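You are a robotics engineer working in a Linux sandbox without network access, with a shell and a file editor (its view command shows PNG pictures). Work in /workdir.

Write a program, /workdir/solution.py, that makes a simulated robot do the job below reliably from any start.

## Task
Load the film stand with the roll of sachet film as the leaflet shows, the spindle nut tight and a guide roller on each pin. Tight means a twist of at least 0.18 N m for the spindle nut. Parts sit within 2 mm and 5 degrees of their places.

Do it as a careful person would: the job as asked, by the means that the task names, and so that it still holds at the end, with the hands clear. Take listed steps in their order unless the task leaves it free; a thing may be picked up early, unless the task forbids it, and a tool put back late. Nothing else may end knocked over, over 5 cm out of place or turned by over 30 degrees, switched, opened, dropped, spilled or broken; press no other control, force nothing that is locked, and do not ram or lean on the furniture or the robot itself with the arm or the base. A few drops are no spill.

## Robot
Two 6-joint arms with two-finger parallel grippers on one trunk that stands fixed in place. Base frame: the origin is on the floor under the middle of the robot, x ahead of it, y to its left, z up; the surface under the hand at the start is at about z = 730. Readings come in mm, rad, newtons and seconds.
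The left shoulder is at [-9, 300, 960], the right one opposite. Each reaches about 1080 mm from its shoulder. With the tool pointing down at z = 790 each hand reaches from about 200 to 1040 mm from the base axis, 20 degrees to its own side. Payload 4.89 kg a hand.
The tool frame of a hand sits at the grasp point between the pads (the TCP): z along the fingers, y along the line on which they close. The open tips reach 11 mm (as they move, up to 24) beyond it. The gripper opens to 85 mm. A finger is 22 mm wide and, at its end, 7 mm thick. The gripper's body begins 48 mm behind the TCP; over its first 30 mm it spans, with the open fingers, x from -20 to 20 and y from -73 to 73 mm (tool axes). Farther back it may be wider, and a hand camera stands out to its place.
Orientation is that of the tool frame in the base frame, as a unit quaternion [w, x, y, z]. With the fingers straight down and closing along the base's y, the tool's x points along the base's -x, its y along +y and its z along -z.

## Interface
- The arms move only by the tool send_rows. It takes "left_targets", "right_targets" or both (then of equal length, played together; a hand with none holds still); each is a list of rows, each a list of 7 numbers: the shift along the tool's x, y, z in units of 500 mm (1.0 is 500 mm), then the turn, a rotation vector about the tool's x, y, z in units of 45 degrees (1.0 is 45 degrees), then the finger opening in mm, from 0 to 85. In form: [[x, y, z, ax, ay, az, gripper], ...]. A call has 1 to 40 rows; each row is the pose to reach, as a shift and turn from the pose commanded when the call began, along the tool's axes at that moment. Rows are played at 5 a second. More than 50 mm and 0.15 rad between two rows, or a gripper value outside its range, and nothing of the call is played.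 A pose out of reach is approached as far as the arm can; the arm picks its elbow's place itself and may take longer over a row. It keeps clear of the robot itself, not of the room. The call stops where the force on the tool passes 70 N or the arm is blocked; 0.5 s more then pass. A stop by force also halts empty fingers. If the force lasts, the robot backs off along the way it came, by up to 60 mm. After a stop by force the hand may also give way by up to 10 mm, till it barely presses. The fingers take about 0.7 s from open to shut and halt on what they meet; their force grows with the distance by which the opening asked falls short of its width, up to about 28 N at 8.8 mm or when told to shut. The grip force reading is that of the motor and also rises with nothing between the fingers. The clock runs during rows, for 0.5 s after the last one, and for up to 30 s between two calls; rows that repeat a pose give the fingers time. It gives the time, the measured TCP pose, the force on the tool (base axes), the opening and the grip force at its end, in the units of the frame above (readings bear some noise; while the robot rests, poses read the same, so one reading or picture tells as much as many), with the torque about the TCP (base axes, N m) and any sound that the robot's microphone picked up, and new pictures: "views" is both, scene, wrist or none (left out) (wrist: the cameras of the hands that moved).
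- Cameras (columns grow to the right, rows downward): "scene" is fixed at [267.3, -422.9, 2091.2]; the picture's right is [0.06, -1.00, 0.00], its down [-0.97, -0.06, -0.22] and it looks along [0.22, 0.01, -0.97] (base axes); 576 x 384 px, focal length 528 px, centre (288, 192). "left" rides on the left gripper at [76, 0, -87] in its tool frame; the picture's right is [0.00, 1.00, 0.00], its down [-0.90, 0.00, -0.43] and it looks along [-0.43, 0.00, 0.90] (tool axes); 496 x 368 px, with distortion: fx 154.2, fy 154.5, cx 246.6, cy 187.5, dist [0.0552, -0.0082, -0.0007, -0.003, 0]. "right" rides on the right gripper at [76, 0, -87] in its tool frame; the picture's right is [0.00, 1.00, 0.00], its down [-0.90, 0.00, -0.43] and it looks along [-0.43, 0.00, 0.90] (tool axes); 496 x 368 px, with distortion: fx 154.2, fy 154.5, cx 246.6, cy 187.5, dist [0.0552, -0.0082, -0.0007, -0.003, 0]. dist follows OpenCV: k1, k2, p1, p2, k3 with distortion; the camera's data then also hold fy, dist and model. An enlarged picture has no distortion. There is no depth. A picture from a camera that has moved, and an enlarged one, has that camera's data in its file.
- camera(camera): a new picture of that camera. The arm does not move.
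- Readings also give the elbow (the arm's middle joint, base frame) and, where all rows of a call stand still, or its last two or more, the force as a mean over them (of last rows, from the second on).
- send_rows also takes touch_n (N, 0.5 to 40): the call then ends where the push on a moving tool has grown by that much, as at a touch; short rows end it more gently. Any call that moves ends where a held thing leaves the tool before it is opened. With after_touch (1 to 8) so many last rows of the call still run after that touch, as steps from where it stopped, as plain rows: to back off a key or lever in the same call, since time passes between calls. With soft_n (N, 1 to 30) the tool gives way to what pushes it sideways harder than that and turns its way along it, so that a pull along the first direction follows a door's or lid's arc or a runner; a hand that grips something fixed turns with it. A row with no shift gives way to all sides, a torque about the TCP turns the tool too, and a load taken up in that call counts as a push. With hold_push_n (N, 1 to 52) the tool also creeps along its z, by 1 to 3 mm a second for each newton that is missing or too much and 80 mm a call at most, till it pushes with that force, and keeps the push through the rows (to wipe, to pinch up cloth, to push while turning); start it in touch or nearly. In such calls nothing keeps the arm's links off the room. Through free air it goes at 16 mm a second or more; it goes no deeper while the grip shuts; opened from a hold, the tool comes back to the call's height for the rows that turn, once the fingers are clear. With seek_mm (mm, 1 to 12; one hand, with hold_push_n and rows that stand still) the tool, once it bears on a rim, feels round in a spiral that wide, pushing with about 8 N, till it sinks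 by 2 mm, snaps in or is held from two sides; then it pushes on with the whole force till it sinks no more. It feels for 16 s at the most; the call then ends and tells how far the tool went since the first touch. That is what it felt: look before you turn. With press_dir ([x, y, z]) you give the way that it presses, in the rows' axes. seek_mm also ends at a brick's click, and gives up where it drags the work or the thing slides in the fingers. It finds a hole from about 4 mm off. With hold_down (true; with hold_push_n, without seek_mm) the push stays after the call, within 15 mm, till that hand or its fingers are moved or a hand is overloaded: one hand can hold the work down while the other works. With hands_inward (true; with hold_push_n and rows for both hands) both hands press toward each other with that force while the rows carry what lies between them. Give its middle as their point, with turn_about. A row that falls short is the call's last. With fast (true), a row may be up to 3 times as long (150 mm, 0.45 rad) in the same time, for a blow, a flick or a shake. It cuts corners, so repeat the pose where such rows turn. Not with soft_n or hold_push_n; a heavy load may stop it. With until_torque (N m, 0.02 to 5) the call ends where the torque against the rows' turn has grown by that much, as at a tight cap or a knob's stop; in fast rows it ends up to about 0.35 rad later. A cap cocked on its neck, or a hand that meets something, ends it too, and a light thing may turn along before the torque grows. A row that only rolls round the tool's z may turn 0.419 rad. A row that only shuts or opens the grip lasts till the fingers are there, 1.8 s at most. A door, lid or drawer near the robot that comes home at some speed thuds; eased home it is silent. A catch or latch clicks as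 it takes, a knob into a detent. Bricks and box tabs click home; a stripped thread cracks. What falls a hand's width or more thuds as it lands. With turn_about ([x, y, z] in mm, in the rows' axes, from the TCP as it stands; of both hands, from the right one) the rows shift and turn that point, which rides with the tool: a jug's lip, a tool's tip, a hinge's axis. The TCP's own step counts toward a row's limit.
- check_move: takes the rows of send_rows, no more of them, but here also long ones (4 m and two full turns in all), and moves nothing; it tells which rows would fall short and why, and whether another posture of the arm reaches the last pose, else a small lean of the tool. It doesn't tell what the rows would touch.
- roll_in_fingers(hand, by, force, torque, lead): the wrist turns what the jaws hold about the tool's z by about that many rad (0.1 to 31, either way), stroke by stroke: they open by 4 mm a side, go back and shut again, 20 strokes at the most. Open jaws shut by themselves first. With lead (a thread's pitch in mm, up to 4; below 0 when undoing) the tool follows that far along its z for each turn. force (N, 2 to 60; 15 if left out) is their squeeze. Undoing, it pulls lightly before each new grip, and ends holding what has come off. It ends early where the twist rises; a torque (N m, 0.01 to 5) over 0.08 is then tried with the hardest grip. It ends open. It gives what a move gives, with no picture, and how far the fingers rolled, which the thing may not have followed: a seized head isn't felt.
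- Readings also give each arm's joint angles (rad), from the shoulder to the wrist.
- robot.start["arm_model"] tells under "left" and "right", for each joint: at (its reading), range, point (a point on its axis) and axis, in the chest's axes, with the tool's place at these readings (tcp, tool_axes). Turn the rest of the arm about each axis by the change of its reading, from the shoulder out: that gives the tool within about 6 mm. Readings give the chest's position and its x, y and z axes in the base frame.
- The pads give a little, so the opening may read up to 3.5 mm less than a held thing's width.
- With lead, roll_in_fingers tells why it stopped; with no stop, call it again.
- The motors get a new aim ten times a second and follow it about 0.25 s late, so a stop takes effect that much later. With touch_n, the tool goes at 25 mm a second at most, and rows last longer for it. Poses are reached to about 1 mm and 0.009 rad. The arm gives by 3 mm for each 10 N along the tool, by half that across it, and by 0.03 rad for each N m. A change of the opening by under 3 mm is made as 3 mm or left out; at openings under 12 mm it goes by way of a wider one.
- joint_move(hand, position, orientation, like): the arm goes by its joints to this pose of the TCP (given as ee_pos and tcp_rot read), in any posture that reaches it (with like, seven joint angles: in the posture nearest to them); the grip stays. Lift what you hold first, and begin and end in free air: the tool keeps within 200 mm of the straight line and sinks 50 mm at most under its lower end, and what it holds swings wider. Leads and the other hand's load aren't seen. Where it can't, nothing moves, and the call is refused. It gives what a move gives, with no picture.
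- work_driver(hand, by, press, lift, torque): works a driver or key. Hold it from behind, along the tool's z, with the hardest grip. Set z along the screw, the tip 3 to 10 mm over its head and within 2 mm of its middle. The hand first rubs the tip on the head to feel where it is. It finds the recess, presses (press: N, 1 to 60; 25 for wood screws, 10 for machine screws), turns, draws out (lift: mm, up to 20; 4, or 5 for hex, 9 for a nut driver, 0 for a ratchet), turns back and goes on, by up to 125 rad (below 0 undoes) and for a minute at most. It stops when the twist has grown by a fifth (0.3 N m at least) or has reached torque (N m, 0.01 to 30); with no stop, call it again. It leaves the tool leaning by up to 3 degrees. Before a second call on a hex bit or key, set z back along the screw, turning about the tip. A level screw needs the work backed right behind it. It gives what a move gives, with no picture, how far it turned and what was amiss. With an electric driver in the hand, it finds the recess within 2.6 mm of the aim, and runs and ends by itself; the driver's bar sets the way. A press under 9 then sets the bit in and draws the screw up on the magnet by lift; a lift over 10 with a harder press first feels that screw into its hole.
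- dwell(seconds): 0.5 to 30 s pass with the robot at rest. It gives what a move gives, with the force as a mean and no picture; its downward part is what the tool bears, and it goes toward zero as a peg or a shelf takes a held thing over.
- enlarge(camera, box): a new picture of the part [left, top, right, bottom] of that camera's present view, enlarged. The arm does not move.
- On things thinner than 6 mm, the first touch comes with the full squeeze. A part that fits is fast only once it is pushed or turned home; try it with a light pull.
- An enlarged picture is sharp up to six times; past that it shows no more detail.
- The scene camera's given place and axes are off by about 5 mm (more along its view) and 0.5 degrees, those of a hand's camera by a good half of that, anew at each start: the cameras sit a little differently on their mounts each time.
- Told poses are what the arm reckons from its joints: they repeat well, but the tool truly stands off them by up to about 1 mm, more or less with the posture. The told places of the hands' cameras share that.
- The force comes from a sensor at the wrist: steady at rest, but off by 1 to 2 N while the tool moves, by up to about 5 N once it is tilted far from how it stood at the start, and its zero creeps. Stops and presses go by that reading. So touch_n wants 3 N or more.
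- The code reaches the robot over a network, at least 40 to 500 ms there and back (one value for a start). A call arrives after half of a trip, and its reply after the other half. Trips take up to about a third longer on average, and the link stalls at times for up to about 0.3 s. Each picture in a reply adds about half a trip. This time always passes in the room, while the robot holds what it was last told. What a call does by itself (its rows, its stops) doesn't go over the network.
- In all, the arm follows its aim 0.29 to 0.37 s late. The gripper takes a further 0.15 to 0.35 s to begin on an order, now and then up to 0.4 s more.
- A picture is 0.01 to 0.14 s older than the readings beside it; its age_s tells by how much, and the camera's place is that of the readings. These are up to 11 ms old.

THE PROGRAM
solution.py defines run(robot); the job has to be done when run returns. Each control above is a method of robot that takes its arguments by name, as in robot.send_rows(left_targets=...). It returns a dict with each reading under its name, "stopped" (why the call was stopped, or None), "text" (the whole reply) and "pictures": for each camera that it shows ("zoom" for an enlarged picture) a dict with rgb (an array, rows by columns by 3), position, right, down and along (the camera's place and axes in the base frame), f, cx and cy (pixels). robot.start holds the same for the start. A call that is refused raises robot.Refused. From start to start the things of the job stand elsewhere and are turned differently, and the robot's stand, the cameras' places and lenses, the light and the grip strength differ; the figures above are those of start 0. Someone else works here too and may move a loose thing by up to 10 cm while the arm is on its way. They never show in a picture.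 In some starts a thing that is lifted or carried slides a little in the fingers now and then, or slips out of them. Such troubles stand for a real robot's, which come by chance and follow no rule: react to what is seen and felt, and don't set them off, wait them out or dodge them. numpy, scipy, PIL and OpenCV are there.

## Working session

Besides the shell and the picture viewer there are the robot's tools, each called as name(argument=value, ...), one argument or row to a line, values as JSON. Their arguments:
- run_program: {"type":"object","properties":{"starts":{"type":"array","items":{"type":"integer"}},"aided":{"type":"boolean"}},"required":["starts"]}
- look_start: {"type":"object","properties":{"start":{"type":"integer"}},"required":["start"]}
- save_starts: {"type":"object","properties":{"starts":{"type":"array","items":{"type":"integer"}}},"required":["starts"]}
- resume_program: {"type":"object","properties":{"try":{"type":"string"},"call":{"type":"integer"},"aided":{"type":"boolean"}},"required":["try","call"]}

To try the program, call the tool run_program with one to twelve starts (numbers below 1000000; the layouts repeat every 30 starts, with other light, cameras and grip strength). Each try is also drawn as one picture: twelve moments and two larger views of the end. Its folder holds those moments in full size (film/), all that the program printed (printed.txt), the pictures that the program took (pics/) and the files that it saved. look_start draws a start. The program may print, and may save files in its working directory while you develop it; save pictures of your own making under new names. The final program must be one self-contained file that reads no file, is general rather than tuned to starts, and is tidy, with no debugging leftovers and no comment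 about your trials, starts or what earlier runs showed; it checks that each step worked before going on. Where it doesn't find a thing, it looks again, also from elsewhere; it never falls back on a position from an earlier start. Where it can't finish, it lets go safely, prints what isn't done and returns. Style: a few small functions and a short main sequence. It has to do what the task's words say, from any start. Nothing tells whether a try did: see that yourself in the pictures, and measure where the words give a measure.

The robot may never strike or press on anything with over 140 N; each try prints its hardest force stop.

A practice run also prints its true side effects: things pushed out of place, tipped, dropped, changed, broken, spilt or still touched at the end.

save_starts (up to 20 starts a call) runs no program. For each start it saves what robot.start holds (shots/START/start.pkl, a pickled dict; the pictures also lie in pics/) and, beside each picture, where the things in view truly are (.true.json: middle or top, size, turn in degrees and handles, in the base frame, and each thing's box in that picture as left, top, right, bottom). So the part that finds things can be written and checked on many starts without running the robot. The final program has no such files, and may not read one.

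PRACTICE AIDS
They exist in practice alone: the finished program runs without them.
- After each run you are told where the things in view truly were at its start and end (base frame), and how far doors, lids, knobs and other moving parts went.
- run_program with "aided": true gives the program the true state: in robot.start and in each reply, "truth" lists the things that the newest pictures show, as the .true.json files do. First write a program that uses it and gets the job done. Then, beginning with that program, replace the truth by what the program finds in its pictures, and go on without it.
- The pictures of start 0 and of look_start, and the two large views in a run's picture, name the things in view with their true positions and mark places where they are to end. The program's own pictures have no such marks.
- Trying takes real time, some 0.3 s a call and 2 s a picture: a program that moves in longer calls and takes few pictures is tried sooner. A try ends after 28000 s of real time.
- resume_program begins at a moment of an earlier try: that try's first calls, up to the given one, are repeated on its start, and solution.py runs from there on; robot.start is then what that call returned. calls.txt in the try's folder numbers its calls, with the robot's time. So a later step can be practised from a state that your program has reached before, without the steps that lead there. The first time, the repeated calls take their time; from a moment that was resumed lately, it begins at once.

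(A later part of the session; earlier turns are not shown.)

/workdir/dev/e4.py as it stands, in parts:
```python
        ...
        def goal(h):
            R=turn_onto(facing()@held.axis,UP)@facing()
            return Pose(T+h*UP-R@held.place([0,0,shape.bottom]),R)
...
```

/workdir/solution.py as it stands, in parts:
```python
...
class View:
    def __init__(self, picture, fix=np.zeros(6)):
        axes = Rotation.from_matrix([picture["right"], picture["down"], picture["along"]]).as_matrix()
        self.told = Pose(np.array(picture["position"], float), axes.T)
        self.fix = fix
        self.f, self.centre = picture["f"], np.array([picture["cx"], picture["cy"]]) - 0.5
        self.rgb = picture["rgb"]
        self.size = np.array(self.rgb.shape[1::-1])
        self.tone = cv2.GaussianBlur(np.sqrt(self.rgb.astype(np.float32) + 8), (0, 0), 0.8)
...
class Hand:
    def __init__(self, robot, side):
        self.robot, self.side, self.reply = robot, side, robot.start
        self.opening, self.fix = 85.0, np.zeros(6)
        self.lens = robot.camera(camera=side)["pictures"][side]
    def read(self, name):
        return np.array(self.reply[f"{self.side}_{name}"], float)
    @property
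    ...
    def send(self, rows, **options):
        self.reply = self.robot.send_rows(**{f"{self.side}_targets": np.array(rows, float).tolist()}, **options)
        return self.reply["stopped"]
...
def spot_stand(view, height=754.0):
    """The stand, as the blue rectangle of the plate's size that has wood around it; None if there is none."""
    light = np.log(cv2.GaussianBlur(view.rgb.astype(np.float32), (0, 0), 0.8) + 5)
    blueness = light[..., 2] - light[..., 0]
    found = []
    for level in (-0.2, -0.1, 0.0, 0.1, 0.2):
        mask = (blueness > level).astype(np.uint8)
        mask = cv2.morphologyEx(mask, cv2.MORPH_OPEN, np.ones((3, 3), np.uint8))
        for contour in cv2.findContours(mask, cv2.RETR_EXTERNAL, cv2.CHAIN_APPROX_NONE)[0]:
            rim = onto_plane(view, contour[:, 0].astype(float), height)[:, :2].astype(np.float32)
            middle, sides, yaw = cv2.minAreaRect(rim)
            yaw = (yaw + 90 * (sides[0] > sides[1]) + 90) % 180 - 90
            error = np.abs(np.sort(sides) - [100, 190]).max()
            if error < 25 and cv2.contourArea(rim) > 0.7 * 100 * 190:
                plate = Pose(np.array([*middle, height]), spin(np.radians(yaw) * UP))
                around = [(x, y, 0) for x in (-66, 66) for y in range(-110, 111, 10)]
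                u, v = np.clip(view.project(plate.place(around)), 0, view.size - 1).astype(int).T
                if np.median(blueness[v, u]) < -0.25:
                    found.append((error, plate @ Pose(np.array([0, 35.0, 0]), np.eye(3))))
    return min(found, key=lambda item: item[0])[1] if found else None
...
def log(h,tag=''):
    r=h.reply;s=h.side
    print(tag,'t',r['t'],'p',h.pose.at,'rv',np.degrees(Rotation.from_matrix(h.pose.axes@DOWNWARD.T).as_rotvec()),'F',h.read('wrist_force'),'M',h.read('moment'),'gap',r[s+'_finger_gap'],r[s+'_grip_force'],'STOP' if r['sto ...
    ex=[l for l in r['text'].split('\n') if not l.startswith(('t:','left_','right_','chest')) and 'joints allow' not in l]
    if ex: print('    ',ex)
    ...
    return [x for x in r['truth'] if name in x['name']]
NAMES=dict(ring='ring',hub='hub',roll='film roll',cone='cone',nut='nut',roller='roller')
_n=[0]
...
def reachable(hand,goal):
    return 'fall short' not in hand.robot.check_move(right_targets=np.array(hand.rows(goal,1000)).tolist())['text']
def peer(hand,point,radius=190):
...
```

```bash
cd /workdir; cat > dev/main.py <<'E'
"""Load the film stand: brake ring, hub, film roll, cone and nut on the spindle, a guide roller on each pin.

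The right hand does the work. It measures the stand and the parts by fitting their outlines to the pictures
of its camera. Lengths are in mm and places are in the base frame, unless said otherwise.
"""
from collections import namedtuple
from functools import lru_cache
from itertools import product

import cv2
import numpy as np
from scipy.spatial.transform import Rotation

UP = np.array([0.0, 0.0, 1.0])
PLATE_HEIGHT = 754.0    # roughly, until the hand has touched the stand
CRUISE = 945.0          # at this height of the TCP, a held part passes over everything on the table
NUT_TORQUE = 0.25       # N m
NUT_PITCH = 1.25


class Trouble(Exception):
    """A step did not come out as it should."""


# ---------------------------------------------------------------- geometry

def unit(v):
    return v / np.maximum(np.linalg.norm(v, axis=-1, keepdims=True), 1e-9)


def spin(vector):
    return Rotation.from_rotvec(vector).as_matrix()


def angle(a, b):
    return np.degrees(np.arccos(np.clip(a @ b, -1, 1)))


def turn_onto(a, b, limit=180.0):
    """The shortest turn from direction a towards b, by no more than limit degrees."""
    return spin(unit(np.cross(a, b)) * np.radians(min(angle(a, b), limit)))


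def facing(yaw=0.0, lean=0.0):
    """Tool axes with the fingers down, leaning about the line on which they close, turned about the vertical."""
    return spin(np.radians(yaw) * UP) @ spin([0, np.pi - np.radians(lean), 0])


class Pose(namedtuple("Pose", "at axes")):
    def __matmul__(self, other):
        return Pose(self.place(other.at), self.axes @ other.axes)

    def place(self, points):
        return self.at + np.asarray(points, float) @ self.axes.T

    def local(self, points):
        return (points - self.at) @ self.axes

    def inverse(self):
        return Pose(-self.at @ self.axes, self.axes.T)

    def shifted(self, by):
        return Pose(self.at + by, self.axes)

    @property
    def axis(self):
        return self.axes[:, 2]


# ---------------------------------------------------------------- the things

class Lathe:
    """A round body, given by its profile of (radius, height) from the bottom up and the radius of its bore."""

    def __init__(self, profile, bore=0.0):
        self.profile, self.bore = np.array(profile, float), bore
        self.bottom, self.top = self.profile[[0, -1], 1]
        self.walls = [(low, high) for low, high in zip(profile, profile[1:]) if high[1] > low[1]]
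        circles = profile + ([(bore, self.bottom), (bore, self.top)] if bore else [])
        r, z, a = np.array([(r, z, a) for r, z in circles
                            for a in np.linspace(0, 2 * np.pi, int(np.clip(3 * r, 24, 64)), endpoint=False)]).T
        self.rims = np.c_[r * np.cos(a), r * np.sin(a), z]
        self.rim_tangents = np.c_[-np.sin(a), np.cos(a), 0 * a]

    def radius(self, z):
        return np.interp(z, self.profile[:, 1], self.profile[:, 0], left=0, right=0)

    def distance(self, points):
        """How near the nearest of the points comes to the body."""
        r, z = np.hypot(points[:, 0], points[:, 1]), points[:, 2]
        return min(np.hypot(np.maximum(r - max(r0, r1), 0), z - z.clip(z0, z1)).min()
                   for (r0, z0), (r1, z1) in self.walls)

    def edges(self, eye):
        """Points and tangents of the rims and flanks that show from the eye."""
        points, tangents = [self.rims], [self.rim_tangents]
        for (r0, z0), (r1, z1) in self.walls:
            cosine = (r0 + (r1 - r0) * (eye[2] - z0) / (z1 - z0)) / (np.hypot(*eye[:2]) + 1e-9)
            if abs(cosine) < 1:
                count = max(2, int((z1 - z0) / 2.5))
                for a in np.arctan2(eye[1], eye[0]) + np.array([-1, 1]) * np.arccos(cosine):
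                    low, high = (np.array([r * np.cos(a), r * np.sin(a), z]) for r, z in ((r0, z0), (r1, z1)))
                    points.append(low + np.outer((np.arange(count) + 0.5) / count, high - low))
                    tangents.append(np.tile(high - low, (count, 1)))
        points, tangents = np.vstack(points), np.vstack(tangents)
        sight = points[:, None] + np.geomspace(0.3, 80, 24)[:, None] * unit(eye - points)[:, None]
        r = np.hypot(sight[..., 0], sight[..., 1])
        seen = ~((r < self.radius(sight[..., 2]) - 0.03) & (r > self.bore + 0.03)).any(axis=1)
        return points[seen], tangents[seen]


class Part(Lathe):
    """It is gripped at the height waist, bite deep in the fingers; its middle ends seat above the plate."""

    def __init__(self, name, profile, bore, waist, bite, seat):
        super().__init__(profile, bore)
        self.name, self.waist, self.bite, self.seat = name, waist, bite, seat
        self.width = 2 * self.radius(waist)
        self.reversible = np.allclose(self.profile[::-1] * [1, -1], self.profile)


class Stand:
    """The plate with the spindle and the two pins, measured from the foot of the spindle."""
    CORNERS = np.array([[-50, -130, 0], [50, -130, 0], [50, 60, 0], [-50, 60, 0]], float)
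    BEVEL = 1.5
    TIPS = np.array([[0, 0, 102], [-26, -75, 54], [22, -107, 54]], float)
    RODS = [Lathe([(4, -102), (4, -2.5), (3, 0)])] + 2 * [Lathe([(3, -54), (3, -2.5), (1.2, 0)])]
    PEGS = np.array([[50, 145, -2], [-70, 315, -2]], float)
    PEG = Lathe([(3, -12), (3, 0)])

    def edges(self, eye):
        """Points and tangents of the rods' outlines and of the plate's far edges."""
        points, tangents = [], []
        for tip, rod in zip(self.TIPS, self.RODS):
            p, t = rod.edges(eye - tip)
            keep = p[:, 2] > rod.bottom + 8
            points.append(p[keep] + tip)
            tangents.append(t[keep])
        for a, b in zip(self.CORNERS, np.roll(self.CORNERS, -1, axis=0)):
            outward = np.cross(unit(b - a), UP)
            if (eye - a) @ outward < 0:
                bevel = self.BEVEL * (unit(np.cross(b - a, eye - a)) - outward - UP)
                points.append(a + bevel + np.outer(np.linspace(0.06, 0.94, 30), b - a))
                tangents.append(np.tile(b - a, (30, 1)))
        return np.vstack(points), np.vstack(tangents)


STAND = Stand()
RING = Part("brake ring", [(18, -4), (18, 4)], 4.3, waist=0.5, bite=3, seat=4)
HUB = Part("flanged hub", [(30, -10.5), (30, -6.5), (12.3, -6.5), (12.3, 5.5), (10, 10.5)], 4.3,
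           waist=0, bite=5, seat=18.5)
ROLL = Part("film roll", [(15, -31), (15, -30), (27, -30), (27, 30), (15, 30), (15, 31)], 12.6,
            waist=8, bite=5, seat=43)
CONE = Part("clamping cone", [(10, -10.5), (12.3, -5.5), (12.3, 0.5), (22, 0.5), (22, 10.5)], 4.3,
            waist=5.5, bite=4, seat=73.5)
NUT = Part("spindle nut", [(9, -8), (9, -4), (14, -4), (14, 8)], 4.3, waist=1.5, bite=5, seat=92)
ROLLER = Part("guide roller", [(10, -31), (10, 31)], 3.3, waist=10, bite=5, seat=31)
STEPS = [(RING, 0), (HUB, 0), (ROLL, 0), (CONE, 0), (NUT, 0), (ROLLER, 1), (ROLLER, 2)]    # part and rod


class Bench:
    """What is known of the table: the stand on its board, and lists of (body, pose) of what else is there."""

    def __init__(self, stand):
        self.stand, self.loose = stand, []
        bodies = zip(STAND.RODS + 2 * [STAND.PEG], stand.place([*STAND.TIPS, *STAND.PEGS]))
        self.fixed = [(body, Pose(at, np.eye(3))) for body, at in bodies]

    def tip(self, rod):
        return self.stand.place(STAND.TIPS[rod])

    def seat(self, part, rod):
        return Pose(np.r_[self.tip(rod)[:2], self.stand.at[2] + part.seat], np.eye(3))

    def floor(self, points, margin=0.0):
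        """The height of the table, the board or the plate under each point."""
        x, y, _ = np.moveaxis(self.stand.local(points), -1, 0)
        board = (abs(x + 10) < 160 + margin) & (abs(y + 35) < 450 + margin)
        plate = (abs(x) < 50 + margin) & (abs(y + 35) < 95 + margin)
        return self.stand.at[2] - 24 + 10 * board + 14 * plate

    def resting(self, part, pose):
        rims = pose.place(part.rims)
        return pose.shifted((self.floor(rims) - rims[:, 2]).max() * UP)

    def headroom(self, points):
        return (points[:, 2] - self.floor(points, 2.0)).min()

    def room(self, points, ignore=None):
        """How near the points come to the leaflet and to the bodies, but for a loose one at ignore."""
        x, _, z = self.stand.local(points).T
        others = [item for item in self.loose if ignore is None or np.linalg.norm(item[1].at - ignore) > 15]
        return min((175 + 0.5 * z - x).min(), *(body.distance(pose.local(points)) for body, pose in self.fixed + others))


# ---------------------------------------------------------------- measuring in pictures

LENS = Pose(np.array([76.3, 0.0, -87.9]), spin([0, -0.4447, 0]) @ spin(np.pi / 2 * UP))    # in the tool's frame
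PART_SLACK = np.r_[3, 3, 3, 0.1, 0.1, 0, np.zeros(6)]
STAND_SLACK = np.r_[3, 3, 0, 0, 0, 0.02, 3, 3, 3, 0.005, 0.005, 0.005]


class View:
    """An undistorted picture; fix is the shift and turn from the told camera pose to the true one."""

    def __init__(self, picture, fix=np.zeros(6)):
        axes = Rotation.from_matrix([picture["right"], picture["down"], picture["along"]]).as_matrix()
        self.told, self.fix = Pose(np.array(picture["position"], float), axes.T), fix
        self.f, self.centre = picture["f"], np.array([picture["cx"], picture["cy"]]) - 0.5
        self.rgb = picture["rgb"].astype(np.float32)
        self.size = np.array(self.rgb.shape[1::-1])
        self.tone = cv2.GaussianBlur(np.sqrt(self.rgb + 8), (0, 0), 0.8)
        self.light = np.log(cv2.GaussianBlur(self.rgb, (0, 0), 0.8) + 5)

    @property
    def tool(self):
        """The pose of the hand that took the picture; steadier than its own reading."""
        return self.told @ LENS.inverse()

    def camera(self, change=0.0):
        fix = self.fix + change
        return self.told @ Pose(fix[:3], spin(fix[3:]))

    def project(self, points, change=0.0):
        local = self.camera(change).local(points)
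        return local[..., :2] / np.maximum(local[..., 2:], 1) * self.f + self.centre

    def onto_plane(self, pixels, height):
        camera = self.camera()
        rays = np.concatenate([(pixels - self.centre) / self.f, np.ones_like(pixels[..., :1])], -1) @ camera.axes.T
        return camera.at + rays * (height - camera.at[2]) / np.minimum(rays[..., 2:], -0.05)

    def shows(self, pixels):
        return ((pixels > 3) & (pixels < self.size - 4)).all(axis=-1)

    def silhouette(self, body, pose):
        a = np.linspace(0, 2 * np.pi, 20, endpoint=False)
        r, z = body.profile.T[..., None]
        rims = self.project(pose.place(np.stack([r * np.cos(a), r * np.sin(a), z + 0 * a], -1)))
        mask = np.zeros(self.rgb.shape[:2], np.uint8)
        for pair in zip(rims, rims[1:]):
            cv2.fillConvexPoly(mask, cv2.convexHull((4 * np.vstack(pair)).clip(-2e4, 2e4).astype(np.int32)), 1, shift=2)
        return mask

    def outline(self, shape, pose):
        """The shape's edge points that lie in the picture, with their pixels and the edges' normals there."""
        points, tangents = shape.edges(pose.local(self.camera().at))
        pixels = self.project(pose.place(points))
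        along = unit(self.project(pose.place(points + 0.01 * unit(tangents))) - pixels)
        inside = self.shows(pixels)
        return points[inside], pixels[inside], along[inside, ::-1] * [1, -1]

    def snap(self, pixels, normals, reach):
        """How far along each normal the picture's edge lies, and a weight for how clear it is."""
        if not len(pixels):
            return np.zeros(0), np.zeros(0)
        steps = np.arange(-reach - 1, reach + 1.01, 0.5)
        lines = (pixels[:, None] + steps[:, None] * normals[:, None]).astype(np.float32)
        along = (normals[:, None, ::-1] * [1, -1]).astype(np.float32)
        profile = np.mean([cv2.remap(self.tone, lines + aside * along, None, cv2.INTER_LINEAR, None, cv2.BORDER_REPLICATE)
                           for aside in (-1.5, 0, 1.5)], axis=0)
        slope, steps = np.linalg.norm(profile[:, 2:] - profile[:, :-2], axis=2), steps[1:-1]
        best = np.argmax((slope * np.exp(-0.5 * (steps / reach) ** 2))[:, 1:-1], axis=1) + 1
        before, peak, after = (slope[np.arange(len(best)), best + k] for k in (-1, 0, 1))
        found = (peak >= before) & (peak >= after)
        offsets = steps[best] + found * 0.25 * (before - after) / np.minimum(before - 2 * peak + after, -1e-6)
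        return offsets, found * np.clip(peak / 0.5, 0, 1) ** 2


def agreement(shape, pose, view):
    """The share of the outline that lies on edges of the picture."""
    _, pixels, normals = view.outline(shape, pose)
    offsets, weights = view.snap(pixels, normals, 3)
    return np.sum(weights * (np.abs(offsets) < 1.3)) / max(len(pixels), 40)


def slide(shape, pose, view, span):
    """Shift the pose across the line of sight, by up to span, to where its outline best lies on edges."""
    _, pixels, normals = view.outline(shape, pose)
    if not len(pixels):
        return pose
    scale = view.f / view.camera().local(pose.at)[2]
    stride = max(1.5, span * scale / 20)
    blurred = cv2.GaussianBlur(view.tone, (0, 0), 0.5 * stride)
    gx, gy = (cv2.Sobel(blurred, -1, *order) * stride / 8 for order in ((1, 0), (0, 1)))
    xx, xy, yy = (gx * gx).sum(2), (gx * gy).sum(2), (gy * gy).sum(2)
    field = np.dstack([xx - yy, 2 * xy]) / (xx + yy + 0.3)[..., None]
    shifts = np.array(list(product(np.arange(-span * scale, span * scale + 1e-6, stride), repeat=2)))
    values = cv2.remap(field, (shifts[:, None] + pixels).astype(np.float32), None, cv2.INTER_LINEAR)
    scores = np.sum(values * np.c_[normals[:, 0] ** 2 - normals[:, 1] ** 2, 2 * normals.prod(axis=1)], axis=(1, 2))
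    return pose.shifted(view.camera().axes[:, :2] @ shifts[scores.argmax()] / scale)


def refine(shape, pose, views, reaches, slack):
    """Draw the outline onto the nearest edges; slack tells how freely the pose and the cameras' fix may change."""
    free = np.diag(slack)[slack > 0]
    for reach in reaches:
        marks = [(view, *view.outline(shape, pose)) for view in views]
        offsets, weights = np.hstack([view.snap(pixels, normals, reach) for view, _, pixels, normals in marks])

        def moved(change):
            return Pose(pose.at + change[:3], pose.axes @ spin(change[3:6]))

        def shifts(change):
            return np.hstack([((view.project(moved(change).place(points), change[6:]) - pixels) * normals).sum(1)
                              for view, points, pixels, normals in marks])

        jacobian = np.array([shifts(1e-3 * way) / 1e-3 for way in free]).T
        step, damping = np.zeros(len(free)), (0.5 * reach) ** 2 * np.eye(len(free))
        for _ in range(8):
            trust = weights / (1 + ((offsets - jacobian @ step) / (0.3 * reach)) ** 2)
            step = np.linalg.solve(jacobian.T @ (jacobian * trust[:, None]) + damping, jacobian.T @ (trust * offsets))
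        pose = moved(step @ free)
        for view in views:
            view.fix = view.fix + (step @ free)[6:]
    return pose


def best_fit(part, guesses, view, span=6.0):
    """The best pose that grows out of the guesses, the first one being favoured; None if the part isn't there."""
    fits = [refine(part, slide(part, guess, view, span), [view], (8, 5, 3, 2, 2), PART_SLACK) for guess in guesses]
    scores = [agreement(part, fit, view) - 0.05 * (k > 0) for k, fit in enumerate(fits)]
    return fits[np.argmax(scores)] if max(scores) > 0.42 else None


# ---------------------------------------------------------------- spotting things by their colour

ATTITUDES = [spin(np.radians(tilt) * np.array([np.cos(a), np.sin(a), 0]))
             for tilt, count in ((0, 1), (20, 8), (42, 12), (65, 12), (90, 24), (150, 6), (180, 1))
             for a in np.arange(count) * 2 * np.pi / count]


def blobs(mask):
    mask = cv2.morphologyEx(mask.astype(np.uint8), cv2.MORPH_OPEN, np.ones((3, 3), np.uint8))
    return cv2.findContours(mask, cv2.RETR_EXTERNAL, cv2.CHAIN_APPROX_NONE)[0]


def centroid(mask):
    moments = cv2.moments(mask, True)
    return np.array([moments["m10"], moments["m01"]]) / max(moments["m00"], 1)


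def spot_stand(view):
    """The stand, as the blue rectangle of the plate's size that has wood around it; None if there is none."""
    blueness = view.light[..., 2] - view.light[..., 0]
    found = []
    for contour in (contour for level in (-0.2, -0.1, 0.0, 0.1, 0.2) for contour in blobs(blueness > level)):
        rim = view.onto_plane(contour[:, 0].astype(float), PLATE_HEIGHT)[:, :2].astype(np.float32)
        middle, sides, yaw = cv2.minAreaRect(rim)
        yaw = (yaw + 90 * (sides[0] > sides[1]) + 90) % 180 - 90
        error = np.abs(np.sort(sides) - [100, 190]).max()
        if error < 25 and cv2.contourArea(rim) > 0.7 * 100 * 190:
            plate = Pose(np.array([*middle, PLATE_HEIGHT]), spin(np.radians(yaw) * UP))
            around = plate.place([(x, y, 0) for x in (-66, 66) for y in range(-110, 111, 10)])
            u, v = np.clip(view.project(around), 0, view.size - 1).astype(int).T
            if np.median(blueness[v, u]) < -0.25:
                found.append((error, Pose(plate.place(-STAND.CORNERS.mean(axis=0)), plate.axes)))
    return min(found, key=lambda item: item[0])[1] if found else None


def tints(view, bench):
    """For each part, the pixels that have its colour, judged against the wood, and that nothing known explains."""
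    pixels = np.stack(np.meshgrid(*map(np.arange, view.size)), -1).astype(float)
    board = bench.stand.at[2] - 14
    ground = view.onto_plane(pixels, board)
    light = view.light - np.median(view.light[abs(bench.floor(ground) - board) < 1], axis=0)
    red, yellow, bright = light[..., 0] - light[..., 1], light[..., 1] - light[..., 2], light.mean(axis=2)
    brass = (yellow > 0.25) & (yellow > 1.8 * red)
    grey = (red > -0.23) & (red < -0.06) & (yellow < 0.05)
    masks = {RING: (red > 0.13) & (yellow > 0.12) & (yellow < 2.2 * red),
             HUB: grey & (yellow < -0.13) & (bright < -0.15),
             ROLL: grey & (bright > -0.9),
             CONE: (red > 0.25) & (yellow < 0.2 * red),
             NUT: brass | grey & (yellow < -0.1) & (bright > 0.1),
             ROLLER: brass}
    known = cv2.dilate(sum(view.silhouette(*item) for item in bench.fixed), np.ones((5, 5), np.uint8))
    free = (known == 0) & (bench.stand.local(ground)[..., 0] < 200)
    return {part: cv2.morphologyEx(np.uint8(mask & free), cv2.MORPH_CLOSE, np.ones((3, 3), np.uint8))
            for part, mask in masks.items()}


def match_blob(view, bench, part, blob):
    """How well the part, lying in the best of its attitudes, covers the blob, and its likeliest poses."""
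    matches, middle = [], centroid(blob)
    for axes in ATTITUDES:
        if part.reversible and axes[2, 2] < -0.1:
            continue
        aim, pose = middle, Pose(bench.stand.at, axes)
        for _ in range(3):
            for _ in range(2):
                pose = bench.resting(part, Pose(view.onto_plane(aim, pose.at[2]), axes))
            mask = view.silhouette(part, pose)
            aim = aim + middle - centroid(mask)
        matches.append((np.count_nonzero(mask & blob) / np.count_nonzero(mask | blob) + 0.06 * (axes[2, 2] > 0.99), pose))
    matches.sort(key=lambda match: -match[0])
    return matches[0][0], [pose for _, pose in matches[:8]]


def spot_parts(view, bench):
    """The loose parts in the view as (part, likely poses), the surest first."""
    found = []
    for part, mask in tints(view, bench).items():
        for contour in blobs(mask):
            blob = cv2.drawContours(np.zeros_like(mask), [contour], 0, 1, -1)
            upright = Pose(view.onto_plane(centroid(blob), bench.stand.at[2]), np.eye(3))
            if 0.3 < np.count_nonzero(blob) / max(np.count_nonzero(view.silhouette(part, upright)), 1) < 4:
                found.append((*match_blob(view, bench, part, blob), part, blob > 0))
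    found.sort(key=lambda item: -item[0])
    return [(part, poses) for score, poses, part, blob in found
            if score > 0.5 and not any(rival > score + 0.03 and other[blob].mean() > 0.5 for rival, _, _, other in found)]


# ---------------------------------------------------------------- the hand

def tip_reach(gap):
    """How far the fingertips reach beyond the TCP."""
    return np.interp(gap, [0, 12, 26, 36, 44, 54, 70, 85], [24.3, 25, 24.6, 23.5, 22.6, 21, 17, 11.5])


@lru_cache
def hull(gap):
    """Points in the tool's frame that fill the hand, with its fingers this far apart."""
    inner, tip = gap / 2, tip_reach(gap)
    boxes = [(3, (-11, 11), (inner, inner + 7.5), (tip - 8, tip)),            # fingertip
             (5, (-11, 11), (inner, inner + 13), (tip - 40, tip - 8)),        # finger
             (8, (-20, 20), (inner, inner + 35), (-55, tip - 41)),            # linkage
             (5, (-20, 20), (0, 73), (-53, -48)),                             # palm
             (12, (-38, 38), (0, 73), (-200, -78)),                           # body
             (12, (-55, 98), (0, 15), (-122, -84)),                           # camera and plug
             (20, (-60, 60), (0, 60), (-300, -200))]                          # wrist
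    half = np.array([point for spacing, *spans in boxes for point in
                     product(*(np.linspace(a, b, int(np.ceil((b - a) / spacing)) + 1) for a, b in spans))])
    return np.vstack([half, half * [1, -1, 1]])


class Hand:
    def __init__(self, robot, side):
        self.robot, self.side = robot, side
        self.reply = robot.camera(camera=side)
        self.lens = self.reply["pictures"][side]
        self.opening, self.fix = 85.0, np.zeros(6)
        self.taken_at = None

    def read(self, name):
        return np.array(self.reply[f"{self.side}_{name}"], float)

    @property
    def pose(self):
        return Pose(self.read("ee_pos"), Rotation.from_quat(np.roll(self.read("tcp_rot"), -1)).as_matrix())

    @property
    def holding(self):
        return self.read("finger_gap") > self.opening + 4

    def rows(self, goal, step, start=None):
        change = (start or self.pose).inverse() @ goal
        turn = Rotation.from_matrix(change.axes).as_rotvec()
        count = int(np.clip(np.ceil(max(np.linalg.norm(change.at) / step, np.linalg.norm(turn) / 0.14)), 1, 39))
        row = np.r_[change.at / 500, turn / (np.pi / 4)]
        return [[*(row * k / count).tolist(), float(self.opening)] for k in range(1, count + 1)]

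    def send(self, rows, **options):
        self.reply = self.robot.send_rows(**{f"{self.side}_targets": rows + rows[-1:]}, **options)
        return self.reply["stopped"]

    def reaches(self, goal):
        rows = self.rows(cruising(goal), 1000)
        rows += self.rows(goal, np.inf)[-1:]
        return "fall short" not in self.robot.check_move(**{f"{self.side}_targets": rows})["text"]

    def move(self, goal, step=40.0, start=None):
        """A straight move through free air."""
        if stopped := self.send(self.rows(goal, step, start)):
            raise Trouble(f"a move was stopped: {stopped}")

    def feel(self, goal, step=4.0, start=None):
        """A slow move that ends at a touch; tells whether it did."""
        return bool(self.send(self.rows(goal, step, start), touch_n=5))

    def travel(self, goal):
        """Up to the cruising height, across, and down to the goal."""
        for pose in (cruising(self.pose), cruising(goal), goal):
            if not np.allclose(self.rows(pose, np.inf)[0][:6], 0, atol=0.003):
                self.move(pose)

    def grip(self, opening):
        self.opening = opening
        self.send(2 * [[0, 0, 0, 0, 0, 0, float(opening)]])

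    def look(self, point, radius):
        """An enlarged view of what lies within radius of the point."""
        x, y, z = (self.pose @ LENS).local(point)
        lens, r2 = self.lens, (x * x + y * y) / z ** 2
        scale = lens["f"] * (1 + lens["dist"][0] * r2 + lens["dist"][1] * r2 ** 2) / z
        size = np.array(lens["rgb"].shape[1::-1])
        half = size * np.clip(scale * radius / size[1], 1 / 12, 0.5)
        middle = np.clip([lens["cx"] + scale * x, lens["cy"] + scale * y], half, size - half)
        box = np.r_[middle - half, middle + half].round().astype(int).tolist()
        return View(self.robot.enlarge(camera=self.side, box=box)["pictures"]["zoom"], self.fix)

    def peer(self, point, radius):
        """Go above the point and look at it."""
        goals = [Pose(point - facing(0, lean) @ [26, 0, 250], facing(0, lean)) for lean in (0, 12, 24, -15)]
        self.travel(next(filter(self.reaches, goals), goals[2]))
        return self.look(point, radius)


def cruising(pose):
    return pose.shifted(max(CRUISE - pose.at[2], 0) * UP)


# ---------------------------------------------------------------- finding the stand and the parts

def find_stand(hand):
    """Look for the stand in the scene picture, then over the table with the hand's camera."""
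    hint = spot_stand(View(hand.robot.camera(camera="scene")["pictures"]["scene"]))
    places = [hint.at] if hint else []
    for x, y, *_ in places + list(product((700, 550, 850), (-400, -150, -650))):
        if stand := spot_stand(hand.peer(np.array([x, y, PLATE_HEIGHT - 14]), 230)):
            return stand
    raise Trouble("the stand was not found")


def measure_stand(hand):
    """Measure the stand, and how the camera sits on the hand, from four sides and by a touch on the spindle."""
    stand, views = find_stand(hand), []
    top = stand.place(STAND.TIPS[0])
    for yaw, offset in ((-70, (20, 0, 60)), (70, (20, 0, 60)), (0, (30, -60, 45)), (0, (0, 0, 45))):
        hand.move(Pose(top - facing(yaw) @ offset, facing(yaw)))
        views += [hand.look(stand.place([0, -35, 10]), 110), hand.look(stand.place([0, 0, 85]), 10)]
    stand = refine(STAND, stand, views[::2], (16, 12, 9, 6), STAND_SLACK)
    hand.grip(0)
    hand.move(Pose(stand.place(STAND.TIPS[0]) + 40 * UP, facing()))
    touched = hand.feel(hand.pose.shifted(-28 * UP), 3)
    stand = stand.shifted((hand.pose.at[2] - tip_reach(0) - top[2]) * UP)
    hand.move(hand.pose.shifted(40 * UP))
    hand.grip(85)
    for view in views:
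        view.fix = views[0].fix
    stand = refine(STAND, stand, views, (8, 6, 4, 3, 2, 2), STAND_SLACK)
    if not touched or np.mean([agreement(STAND, stand, view) for view in views]) < 0.45:
        raise Trouble("the stand could not be measured")
    hand.fix = views[0].fix
    return stand


def measure_loose(hand, bench, part, guesses):
    """The pose of a part that lies on the table or the board, from close up; None if it isn't there."""
    pose = best_fit(part, guesses, hand.look(guesses[0].at, 50))
    if pose is None or abs(bench.resting(part, pose).at[2] - pose.at[2]) > 12:
        return None
    if angle(pose.axis, UP) < 6:
        level = bench.resting(part, Pose(pose.at, turn_onto(pose.axis, UP) @ pose.axes))
        if abs(level.at[2] - pose.at[2]) < 4:
            return level
    return pose


def find_part(hand, bench, part):
    """Look where such a part was last seen, then all over the board and the table around it."""
    stations = [(x, y, -14) for x, ys in ((-60, (-35, 265, -335)), (-270, (-335, -35, 265)), (-30, (480, -550), ))
                for y in ys]
    places = [pose.at for body, pose in bench.loose if body is part] + list(bench.stand.place(stations))
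    visited = []
    while places:
        place = np.r_[places.pop(0)[:2], bench.stand.at[2] - 14]
        view = hand.peer(place, 200)
        visited.append(place)
        seen = spot_parts(view, bench)
        bench.loose = [item for item in bench.loose if not view.shows(view.project(item[1].at))]
        bench.loose += [(body, poses[0]) for body, poses in seen]
        further = []
        for guesses in (poses for body, poses in seen if body is part):
            distances = np.linalg.norm((visited - guesses[0].at)[:, :2], axis=1)
            if distances[-1] < 50 and (pose := measure_loose(hand, bench, part, guesses)):
                return pose
            if distances.min() > 50:
                further.append(guesses[0].at)
        places = further + places
    raise Trouble(f"the {part.name} was not found")


def find_on_rod(hand, bench, part, rod):
    """The pose of the part if it is on the rod, else None."""
    hand.travel(Pose(np.r_[bench.tip(rod)[:2], bench.tip(0)[2] + 55], facing()))
    seat = bench.seat(part, rod)
    for height in np.arange(0, bench.tip(rod)[2] - seat.at[2] - part.bottom, 20):
        guesses = [seat.shifted((height + more) * UP) for more in (0, 7, 14)]
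        pose = best_fit(part, guesses, hand.look(guesses[0].at, 50), 3.0)
        if pose and np.linalg.norm((pose.at - seat.at)[:2]) < part.bore:
            return pose
    return None


# ---------------------------------------------------------------- handling the parts

def plan_grasp(hand, bench, part, pose):
    """A tool pose and finger opening for the part, as nearly along its axis as the surroundings and reach allow."""
    turns = (-1, 1) if part.reversible else (1,)
    plans = []
    for leans in ((0,), (12, -12), (25, -25), (45, -45), (90, -90), (125, -125, 135, -135)):
        for way, lean, roll in product(turns, leans, range(0, 360, 15)):
            upright = turn_onto(UP, way * pose.axis) if way * pose.axis[2] > -0.99 else spin([np.pi, 0, 0])
            axes = upright @ facing(roll, lean)
            tilt, yaw = angle(axes[:, 2], -UP), angle(unit(axes[:, 1] * [1, 1, 0]), np.array([0, 1, 0]))
            if tilt > 57 or yaw > 100 or abs(axes[2, 1]) > 0.35:
                continue
            for less, spare in product((0, 2, 4), (16, 8)):
                reach = tip_reach(part.width) - max(part.bite - less, 0.5)
                tool = Pose(pose.at + way * part.waist * pose.axis - reach * axes[:, 2], axes)
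                points = tool.place(np.vstack([hull(part.width + 3), hull(part.width + spare)]))
                if min(bench.headroom(points), part.distance(pose.local(points))) > 1:
                    room = bench.room(points, ignore=pose.at)
                    cost = 2 * max(10 - room, 0) + 0.02 * yaw + 0.1 * tilt + 2 * less - 0.5 * spare + 30 * abs(axes[2, 1])
                    plans += [(cost, tool, part.width + spare, way)] if room > 2 else []
                    if room > 10:
                        break
        for _, tool, opening, way in sorted(plans, key=lambda plan: plan[0])[:16]:
            if hand.reaches(tool):
                return tool, opening, pose if way > 0 else Pose(pose.at, pose.axes * [1, -1, -1])
        plans = []
    raise Trouble(f"the {part.name} can't be gripped where it lies")


def pick(hand, bench, part, pose):
    """Take the part and lift it; gives its pose in the tool's frame."""
    for _ in range(3):
        tool, hand.opening, pose = plan_grasp(hand, bench, part, pose)
        held = tool.inverse() @ pose
        hand.travel(tool.shifted(-45 * tool.axis))
        seen = measure_loose(hand, bench, part, [pose])
        if seen is None:
            raise Trouble(f"the {part.name} is no longer where it was seen")
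        planned, pose = pose, seen
        if np.linalg.norm(seen.at - planned.at) < 4 and angle(seen.axis, planned.axis) < 8:
            break
    else:
        raise Trouble(f"the {part.name} could not be measured")
    hand.taken_at = seen @ held.inverse()
    hand.move(hand.taken_at.shifted(-35 * tool.axis))
    if hand.feel(hand.taken_at):
        raise Trouble(f"the fingers met something beside the {part.name}")
    hand.grip(part.width - 12)
    if not -5 < hand.read("finger_gap") - part.width < 2:
        hand.grip(part.width + 8)
        raise Trouble(f"the fingers did not close on the {part.name} as they should")
    bench.loose = [item for item in bench.loose if np.linalg.norm(item[1].at - seen.at) > 15]
    hand.move(hand.pose.shifted(20 * UP), 10)
    return held


def measure_held(hand, part, held):
    """The tool's pose, and the part's pose in the tool's frame."""
    if hand.holding:
        view = hand.look((hand.pose @ held).at, 48)
        guesses = [view.tool @ Pose(held.at, spin([0, swing, 0]) @ held.axes) for swing in (0, -0.25, 0.25)]
        if pose := best_fit(part, guesses, view) or best_fit(part, guesses, view, 16.0):
            return view.tool, view.tool.inverse() @ pose
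    raise Trouble(f"the {part.name} has slipped")


def carrying(held, yaw, point, at):
    """The tool pose that brings this point of the held part to at, with the part as upright as may be."""
    axes = turn_onto(facing(yaw) @ held.axis, UP, 52) @ facing(yaw)
    return Pose(at - axes @ held.place(point), axes)


def set_down(hand, tool):
    """Lower what the hand holds to about this tool pose, and let go."""
    hand.travel(tool.shifted(20 * UP))
    hand.feel(tool.shifted(-2 * UP), 3)
    hand.grip(min(hand.read("finger_gap") + 14, 85))
    hand.move(hand.pose.shifted(30 * UP), 10)


def turn_over(hand, bench, part, held):
    """Put a part that lay upside down back in its place, turned as far towards upright as the hand can."""
    spot = (hand.taken_at @ held).at
    for yaw, lift in product(sorted(range(-90, 91, 15), key=abs), (0, 5, 10)):
        tool = carrying(held, yaw, [0, 0, 0], spot)
        tool = (bench.resting(part, tool @ held) @ held.inverse()).shifted(lift * UP)
        points = tool.place(hull(part.width + 14))
        if min(bench.headroom(points), bench.room(points)) > 3 and hand.reaches(tool):
            return set_down(hand, tool)
    raise Trouble(f"there is no room to turn the {part.name} over")


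def plan_mount(hand, bench, part, rod, held):
    """The yaw at which the hand can take the part farthest down the rod, and how far below the tip that is."""
    tip, end = bench.tip(rod), [0, 0, part.bottom]
    points = np.vstack([hull(part.width), hull(part.width + 14)])
    for depth in np.arange(tip[2] - bench.seat(part, rod).at[2] - part.bottom + 1, 8, -2):
        tools = {yaw: carrying(held, yaw, end, tip - depth * UP) for yaw in range(-90, 91, 30)}
        rooms = {yaw: min(bench.room(tool.place(points)), bench.headroom(tool.place(points))) for yaw, tool in tools.items()}
        for yaw in sorted(tools, key=lambda yaw: abs(yaw) / 30 - min(rooms[yaw], 12)):
            if rooms[yaw] > 3.5 and hand.reaches(tools[yaw]):
                return yaw, depth
    raise Trouble(f"the hand can't bring the {part.name} onto the stand")


def mount(hand, bench, part, rod, held):
    """Line the held part up with the rod, take it down and let go."""
    tip, end = bench.tip(rod), [0, 0, part.bottom]
    yaw, _ = plan_mount(hand, bench, part, rod, held)
    hand.travel(carrying(held, yaw, end, tip + 25 * UP))
    for _ in range(8):
        tool, held = measure_held(hand, part, held)
        offset = (tool @ held).place(end) - tip
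        if np.linalg.norm(offset - 4 * UP) > 1.5:
            hand.move(carrying(held, yaw, end, tip + 4 * UP), 10, start=tool)
            continue
        depth = plan_mount(hand, bench, part, rod, held)[1]
        if not hand.feel(carrying(held, yaw, end, tip - 9 * UP), 2, start=tool):
            hand.feel(hand.pose.shifted((9 - depth) * UP))
        if (hand.pose @ held).place(end)[2] < tip[2] - 6.5:
            hand.grip(part.width + 12)
            return hand.move(hand.pose.shifted(30 * UP), 10)
        hand.move(carrying(held, yaw, end, tip + 10 * UP), 10)
    raise Trouble(f"the {part.name} does not go onto the stand")


def let_go(hand):
    """Put back whatever the hand still holds, and raise the hand."""
    if hand.holding and hand.taken_at:
        set_down(hand, hand.taken_at)
    hand.move(cruising(hand.pose), 20)


def load(hand, bench, part, rod):
    """Bring one part to its place on the stand, beginning anew when it is lost on the way."""
    seat, pose, why = bench.seat(part, rod), None, f"the {part.name} does not settle in its place"
    for _ in range(6):
        try:
            held = pick(hand, bench, part, pose or find_part(hand, bench, part))
            if angle(held.axis, -UP) > 60:
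                turn_over(hand, bench, part, held)
            else:
                mount(hand, bench, part, rod, held)
        except Trouble as trouble:
            why = str(trouble)
            let_go(hand)
        pose = find_on_rod(hand, bench, part, rod)
        if pose and pose.at[2] - seat.at[2] < (11 if part is NUT else 2.5):
            return bench.fixed.append((part, seat))
    raise Trouble(why)


def tighten(hand, bench):
    """Run the nut down its thread till the wrist feels the torque with the nut on the cone."""
    seat, tight = bench.seat(NUT, 0), False
    for attempt in range(8):
        pose = find_on_rod(hand, bench, NUT, 0)
        if pose is None:
            break
        height = pose.at[2] - seat.at[2]
        if tight and height < 1.5:
            return
        hand.opening = NUT.width + 14
        tool = Pose(seat.at + (max(height, 0) + NUT.waist - NUT.bite + tip_reach(NUT.width)) * UP, facing())
        hand.move(tool.shifted(25 * UP))
        hand.feel(tool)
        hand.reply = hand.robot.roll_in_fingers(hand=hand.side, by=22, force=15, lead=NUT_PITCH,
                                                torque=NUT_TORQUE if attempt < 4 else 0.85 * NUT_TORQUE)
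        tight = "torque asked" in (hand.reply["stopped"] or "")
        hand.move(hand.pose.shifted(25 * UP), 10)
    raise Trouble("the nut is not tight")


def run(robot):
    hand, left = Hand(robot, "right"), Hand(robot, "left")
    todo = list(STEPS)
    try:
        left.move(Pose(np.array([400.0, 350.0, 1100.0]), facing()))
        bench = Bench(measure_stand(hand))
        for part, rod in STEPS:
            load(hand, bench, part, rod)
            if part is NUT:
                tighten(hand, bench)
            todo.pop(0)
        hand.travel(Pose(bench.stand.place([-200, 0, 230]), facing()))
        print("The film stand is loaded.")
    except (Trouble, robot.Refused) as trouble:
        print(f"Not done: {', '.join(part.name for part, _ in todo)} ({trouble}).")
        let_go(hand)
E
cat > dev/wrap.py <<'E'


# ======================= DEBUG WRAPPER (dev only) =======================
import pickle, time as _time
np.set_printoptions(precision=1,suppress=True,linewidth=200)
_S=dict(n=0,hand=None,log=open('log.txt','w'))
def _p(*a):
    h=_S['hand'];print('[%5.0f]'%(h.reply['t'] if h else 0),*a,file=_S['log'],flush=True)
def _pack(v): return dict(position=v.told.at,right=v.told.axes[:,0],down=v.told.axes[:,1],along=v.told.axes[:,2],f=v.f,cx=v.centre[0]+.5,cy=v.centre[1]+.5,rgb=v.rgb.astype(np.uint8))
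def _ov(view,items,tag):
    im=(255*(view.rgb/255.)**.7).astype(np.uint8)
    for shape,pose in items:
        _,px,nr=view.outline(shape,pose);o,w=view.snap(px,nr,3)
        for p,a,b in zip(px,o,w): cv2.circle(im,tuple(int(round(x)) for x in p),1 if len(items)==1 else 0,(0,255,0) if abs(a)<1.3 and b>.3 else (255,0,255),-1)
    _S['n']+=1;cv2.imwrite('ov_%03d_%s.jpg'%(_S['n'],tag),im[...,::-1]);return _S['n']
def _fmt(p): return 'None' if p is None else '%s tilt %.1f'%(p.at,angle(p.axis,UP))
def _wrap(name,after):
    f=globals()[name]
    def g(*a,**k):
        try: r=f(*a,**k)
        except Trouble as t:
            _p('TROUBLE in',name,':',t);raise
        after(r,*a,**k);return r
    globals()[name]=g
def _bf(r,part,guesses,view,span=6):
    n=_ov(view,[(part,r or guesses[0])],part.name.split()[1]+('' if r else '_none'))
    pickle.dump((part.name,[tuple(g) for g in guesses],_pack(view),view.fix,span),open('bf_%03d.pkl'%n,'wb'))
    _p('   fit#%d'%n,part.name,_fmt(r),'' if r is None else 'agr %.2f d %s'%(agreement(part,r,view),r.at-guesses[0].at))
_wrap('best_fit',_bf)
def _sp(r,view,bench):
    n=_ov(view,[(p,g[0]) for p,g in r]+2*[(STAND,bench.stand)],'survey')
    pickle.dump((_pack(view),view.fix,tuple(bench.stand),[(b.name,tuple(p)) for b,p in bench.fixed[5:]]),open('sp_%03d.pkl'%n,'wb'))
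    _p('   survey#%d'%n,'; '.join('%s %s t%.0f'%(p.name.split()[1],g[0].at.round(),angle(g[0].axis,UP)) for p,g in r))
_wrap('spot_parts',_sp)
_wrap('measure_stand',lambda r,h:_p('stand',r.at,'yaw %.2f'%np.degrees(Rotation.from_matrix(r.axes).as_rotvec()[2]),'fix',h.fix[:3]))
_wrap('plan_grasp',lambda r,h,b,part,pose:_p('grasp',part.name,_fmt(pose),'tool z',r[0].axis.round(2).tolist(),'y',r[0].axes[:,1].round(2).tolist(),'open',r[1],'room %.1f head %.1f'%(b.room(r[0].place(hull(r[1])),pose.at),b.headroom(r[0].place(hull(part.width))))))
_wrap('pick',lambda r,h,*a:_p('picked gap',h.read('finger_gap'),'force',h.read('grip_force')))
_wrap('plan_mount',lambda r,*a:_p('   mount plan',r))
_wrap('measure_held',lambda r,h,part,held:_p('   held',r[1].at,'axis',r[1].axis.round(3).tolist(),'change',r[1].at-held.at))
_wrap('find_on_rod',lambda r,h,b,part,rod:_p('on rod',part.name,None if r is None else '%s tilt %.1f'%(r.at-b.seat(part,rod).at,angle(r.axis,UP))))
for _n in ('mount','find_part','turn_over','let_go','tighten','load'): _wrap(_n,lambda r,*a:None)
_send=Hand.send
def _send2(self,rows,**o):
    if self.side=='right': _S['hand']=self
    r=_send(self,rows,**o)
    ex=[l for l in self.reply['text'].split('\n') if not l.startswith(('t:','left_','right_','chest')) and 'joints allow' not in l]
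    if ex or r: _p('      !',self.pose.at,'F',self.read('wrist_force'),[e[:150] for e in ex])
    return r
Hand.send=_send2
_run=run
def run(robot):
    class R:
        def __getattr__(s,n): return getattr(robot,n)
        def roll_in_fingers(s,**k):
            r=robot.roll_in_fingers(**k);_p('rolled',r.get('fingers rolled'),r.get('strokes'),r['stopped'],r['right_ee_pos'],[l for l in r['text'].split('\n') if 'sound' in l or 'heard' in l]);return r
    t=_time.process_time()
    _run(R());_p('END cpu %.0f'%(_time.process_time()-t))
E
cat dev/main.py dev/wrap.py > solution.py; python3 - <<'E'
exec(open('/workdir/dev/main.py').read())
print(LENS.axes.T.round(4), facing(0,20).round(3), hull(40).shape, [p.width for p,_ in STEPS],[p.reversible for p,_ in STEPS])
E
```

```text
[[ 0.      1.      0.    ]
 [-0.9027  0.     -0.4302]
 [-0.4302  0.      0.9027]] [[-0.94   0.     0.342]
 [ 0.     1.     0.   ]
 [-0.342  0.    -0.94 ]] (3972, 3) [np.float64(36.0), np.float64(24.6), np.float64(54.0), np.float64(44.0), np.float64(28.0), np.float64(20.0), np.float64(20.0)] [True, False, True, False, False, True, True]
```

run_program(
  starts=[0],
)

```text
start 0: the program crashed; ended at 1 s after 2 calls; force stops 0; side effects: none; picture: runs/015_start0/film.png
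truly, at the start (base frame, mm): cork brake ring middle [495.0, -167.0, 744.0], turned 96.0 degrees; flanged hub middle [688.0, -134.0, 750.0], turned -106.0 degrees; film roll middle [566.0, -657.0, 771.0], turned 176.0 degrees; clamping cone middle [662.0, -699.0, 750.0], turned 70.0 degrees; guide roller middle [743.0, -278.0, 771.0], turned 5.0 degrees; guide roller middle [558.0, -225.0, 771.0], turned -74.0 degrees; spindle nut middle [732.0, -504.0, 748.0], turned -53.0 degrees; film stand base middle [635.0, -410.0, 798.0], turned -90.0 degrees; film stand work board middle [625.0, -410.0, 741.0], turned -90.0 degrees
truly, at the end (base frame, mm): cork brake ring middle [495.0, -167.0, 744.0], turned 96.0 degrees; flanged hub middle [688.0, -134.0, 750.0], turned -106.0 degrees; film roll middle [566.0, -657.0, 771.0], turned 176.0 degrees; clamping cone middle [662.0, -699.0, 750.0], turned 70.0 degrees; guide roller middle [743.0, -278.0, 771.0], turned 5.0 degrees; guide roller middle [558.0, -225.0, 771.0], turned -74.0 degrees; spindle nut middle [732.0, -504.0, 748.0], turned -53.0 degrees; film stand base middle [635.0, -410.0, 798.0], turned -90.0 degrees; film stand work board middle [625.0, -410.0, 741.0], turned -90.0 degrees
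Traceback (most recent call last):
  File "solution.py", line 841, in run
    _run(R());_p('END cpu %.0f'%(_time.process_time()-t))
    ~~~~^^^^^
  File "solution.py", line 773, in run
    left.move(Pose(np.array([400.0, 350.0, 1100.0]), facing()))
    ~~~~~~~~~^^^^^^^^^^^^^^^^^^^^^^^^^^^^^^^^^^^^^^^^^^^^^^^^^^
  File "solution.py", line 473, in move
    if stopped := self.send(self.rows(goal, step, start)):
                            ~~~~~~~~~^^^^^^^^^^^^^^^^^^^
  File "solution.py", line 456, in rows
    change = (start or self.pose).inverse() @ goal
                       ^^^^^^^^^
  File "solution.py", line 449, in pose
    return Pose(self.read("ee_pos"), Rotation.from_quat(np.roll(self.read("tcp_rot"), -1)).as_matrix())
                ~~~~~~~~~^^^^^^^^^^
  File "solution.py", line 445, in read
    return np.array(self.reply[f"{self.side}_{name}"], float)
                    ~~~~~~~~~~^^^^^^^^^^^^^^^^^^^^^^^
KeyError: 'left_ee_pos'
```

```bash
cd /workdir; python3 - <<'E'
s=open('dev/main.py').read()
s=s.replace('''        self.robot, self.side = robot, side
        self.reply = robot.camera(camera=side)
        self.lens = self.reply["pictures"][side]
''','''        self.robot, self.side, self.reply = robot, side, robot.start
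        self.lens = robot.camera(camera=side)["pictures"][side]
''')
open('dev/main.py','w').write(s)
E
cat dev/main.py dev/wrap.py > solution.py; wc -l dev/main.py
```

```text
783 dev/main.py
```

run_program(
  starts=[0],
)

```text
start 0: the program ran to its end; ended at 524 s after 280 calls; force stops 0; side effects: none; picture: runs/016_start0/film.png
truly, at the start (base frame, mm): cork brake ring middle [495.0, -167.0, 744.0], turned 96.0 degrees; flanged hub middle [688.0, -134.0, 750.0], turned -106.0 degrees; film roll middle [566.0, -657.0, 771.0], turned 176.0 degrees; clamping cone middle [662.0, -699.0, 750.0], turned 70.0 degrees; guide roller middle [743.0, -278.0, 771.0], turned 5.0 degrees; guide roller middle [558.0, -225.0, 771.0], turned -74.0 degrees; spindle nut middle [732.0, -504.0, 748.0], turned -53.0 degrees; film stand base middle [635.0, -410.0, 798.0], turned -90.0 degrees; film stand work board middle [625.0, -410.0, 741.0], turned -90.0 degrees
truly, at the end (base frame, mm): cork brake ring middle [635.0, -375.0, 758.0], turned 99.0 degrees; flanged hub middle [635.0, -375.0, 772.0], turned -101.0 degrees; film roll middle [636.0, -375.0, 797.0], turned 176.0 degrees; clamping cone middle [635.0, -375.0, 827.0], turned 70.0 degrees; guide roller middle [657.0, -482.0, 785.0], turned 6.0 degrees; guide roller middle [609.0, -450.0, 785.0], turned -45.0 degrees; spindle nut middle [635.0, -375.0, 846.0], turned -70.0 degrees; film stand base middle [635.0, -410.0, 798.0], turned -90.0 degrees; film stand work board middle [625.0, -410.0, 741.0], turned -90.0 degrees; kitchen scale tare button middle [564.0, 395.0, 779.0], slid to -0.0 (shut 0.0, open 2.0); kitchen scale middle [650.0, 450.0, 769.0], turned -90.0 degrees
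truly, parts that move: kitchen scale tare button slides from 0 (shut) to 2 (open) mm: -0 at the start, -0 to -0 on the way, -0 at the end
The film stand is loaded.
```

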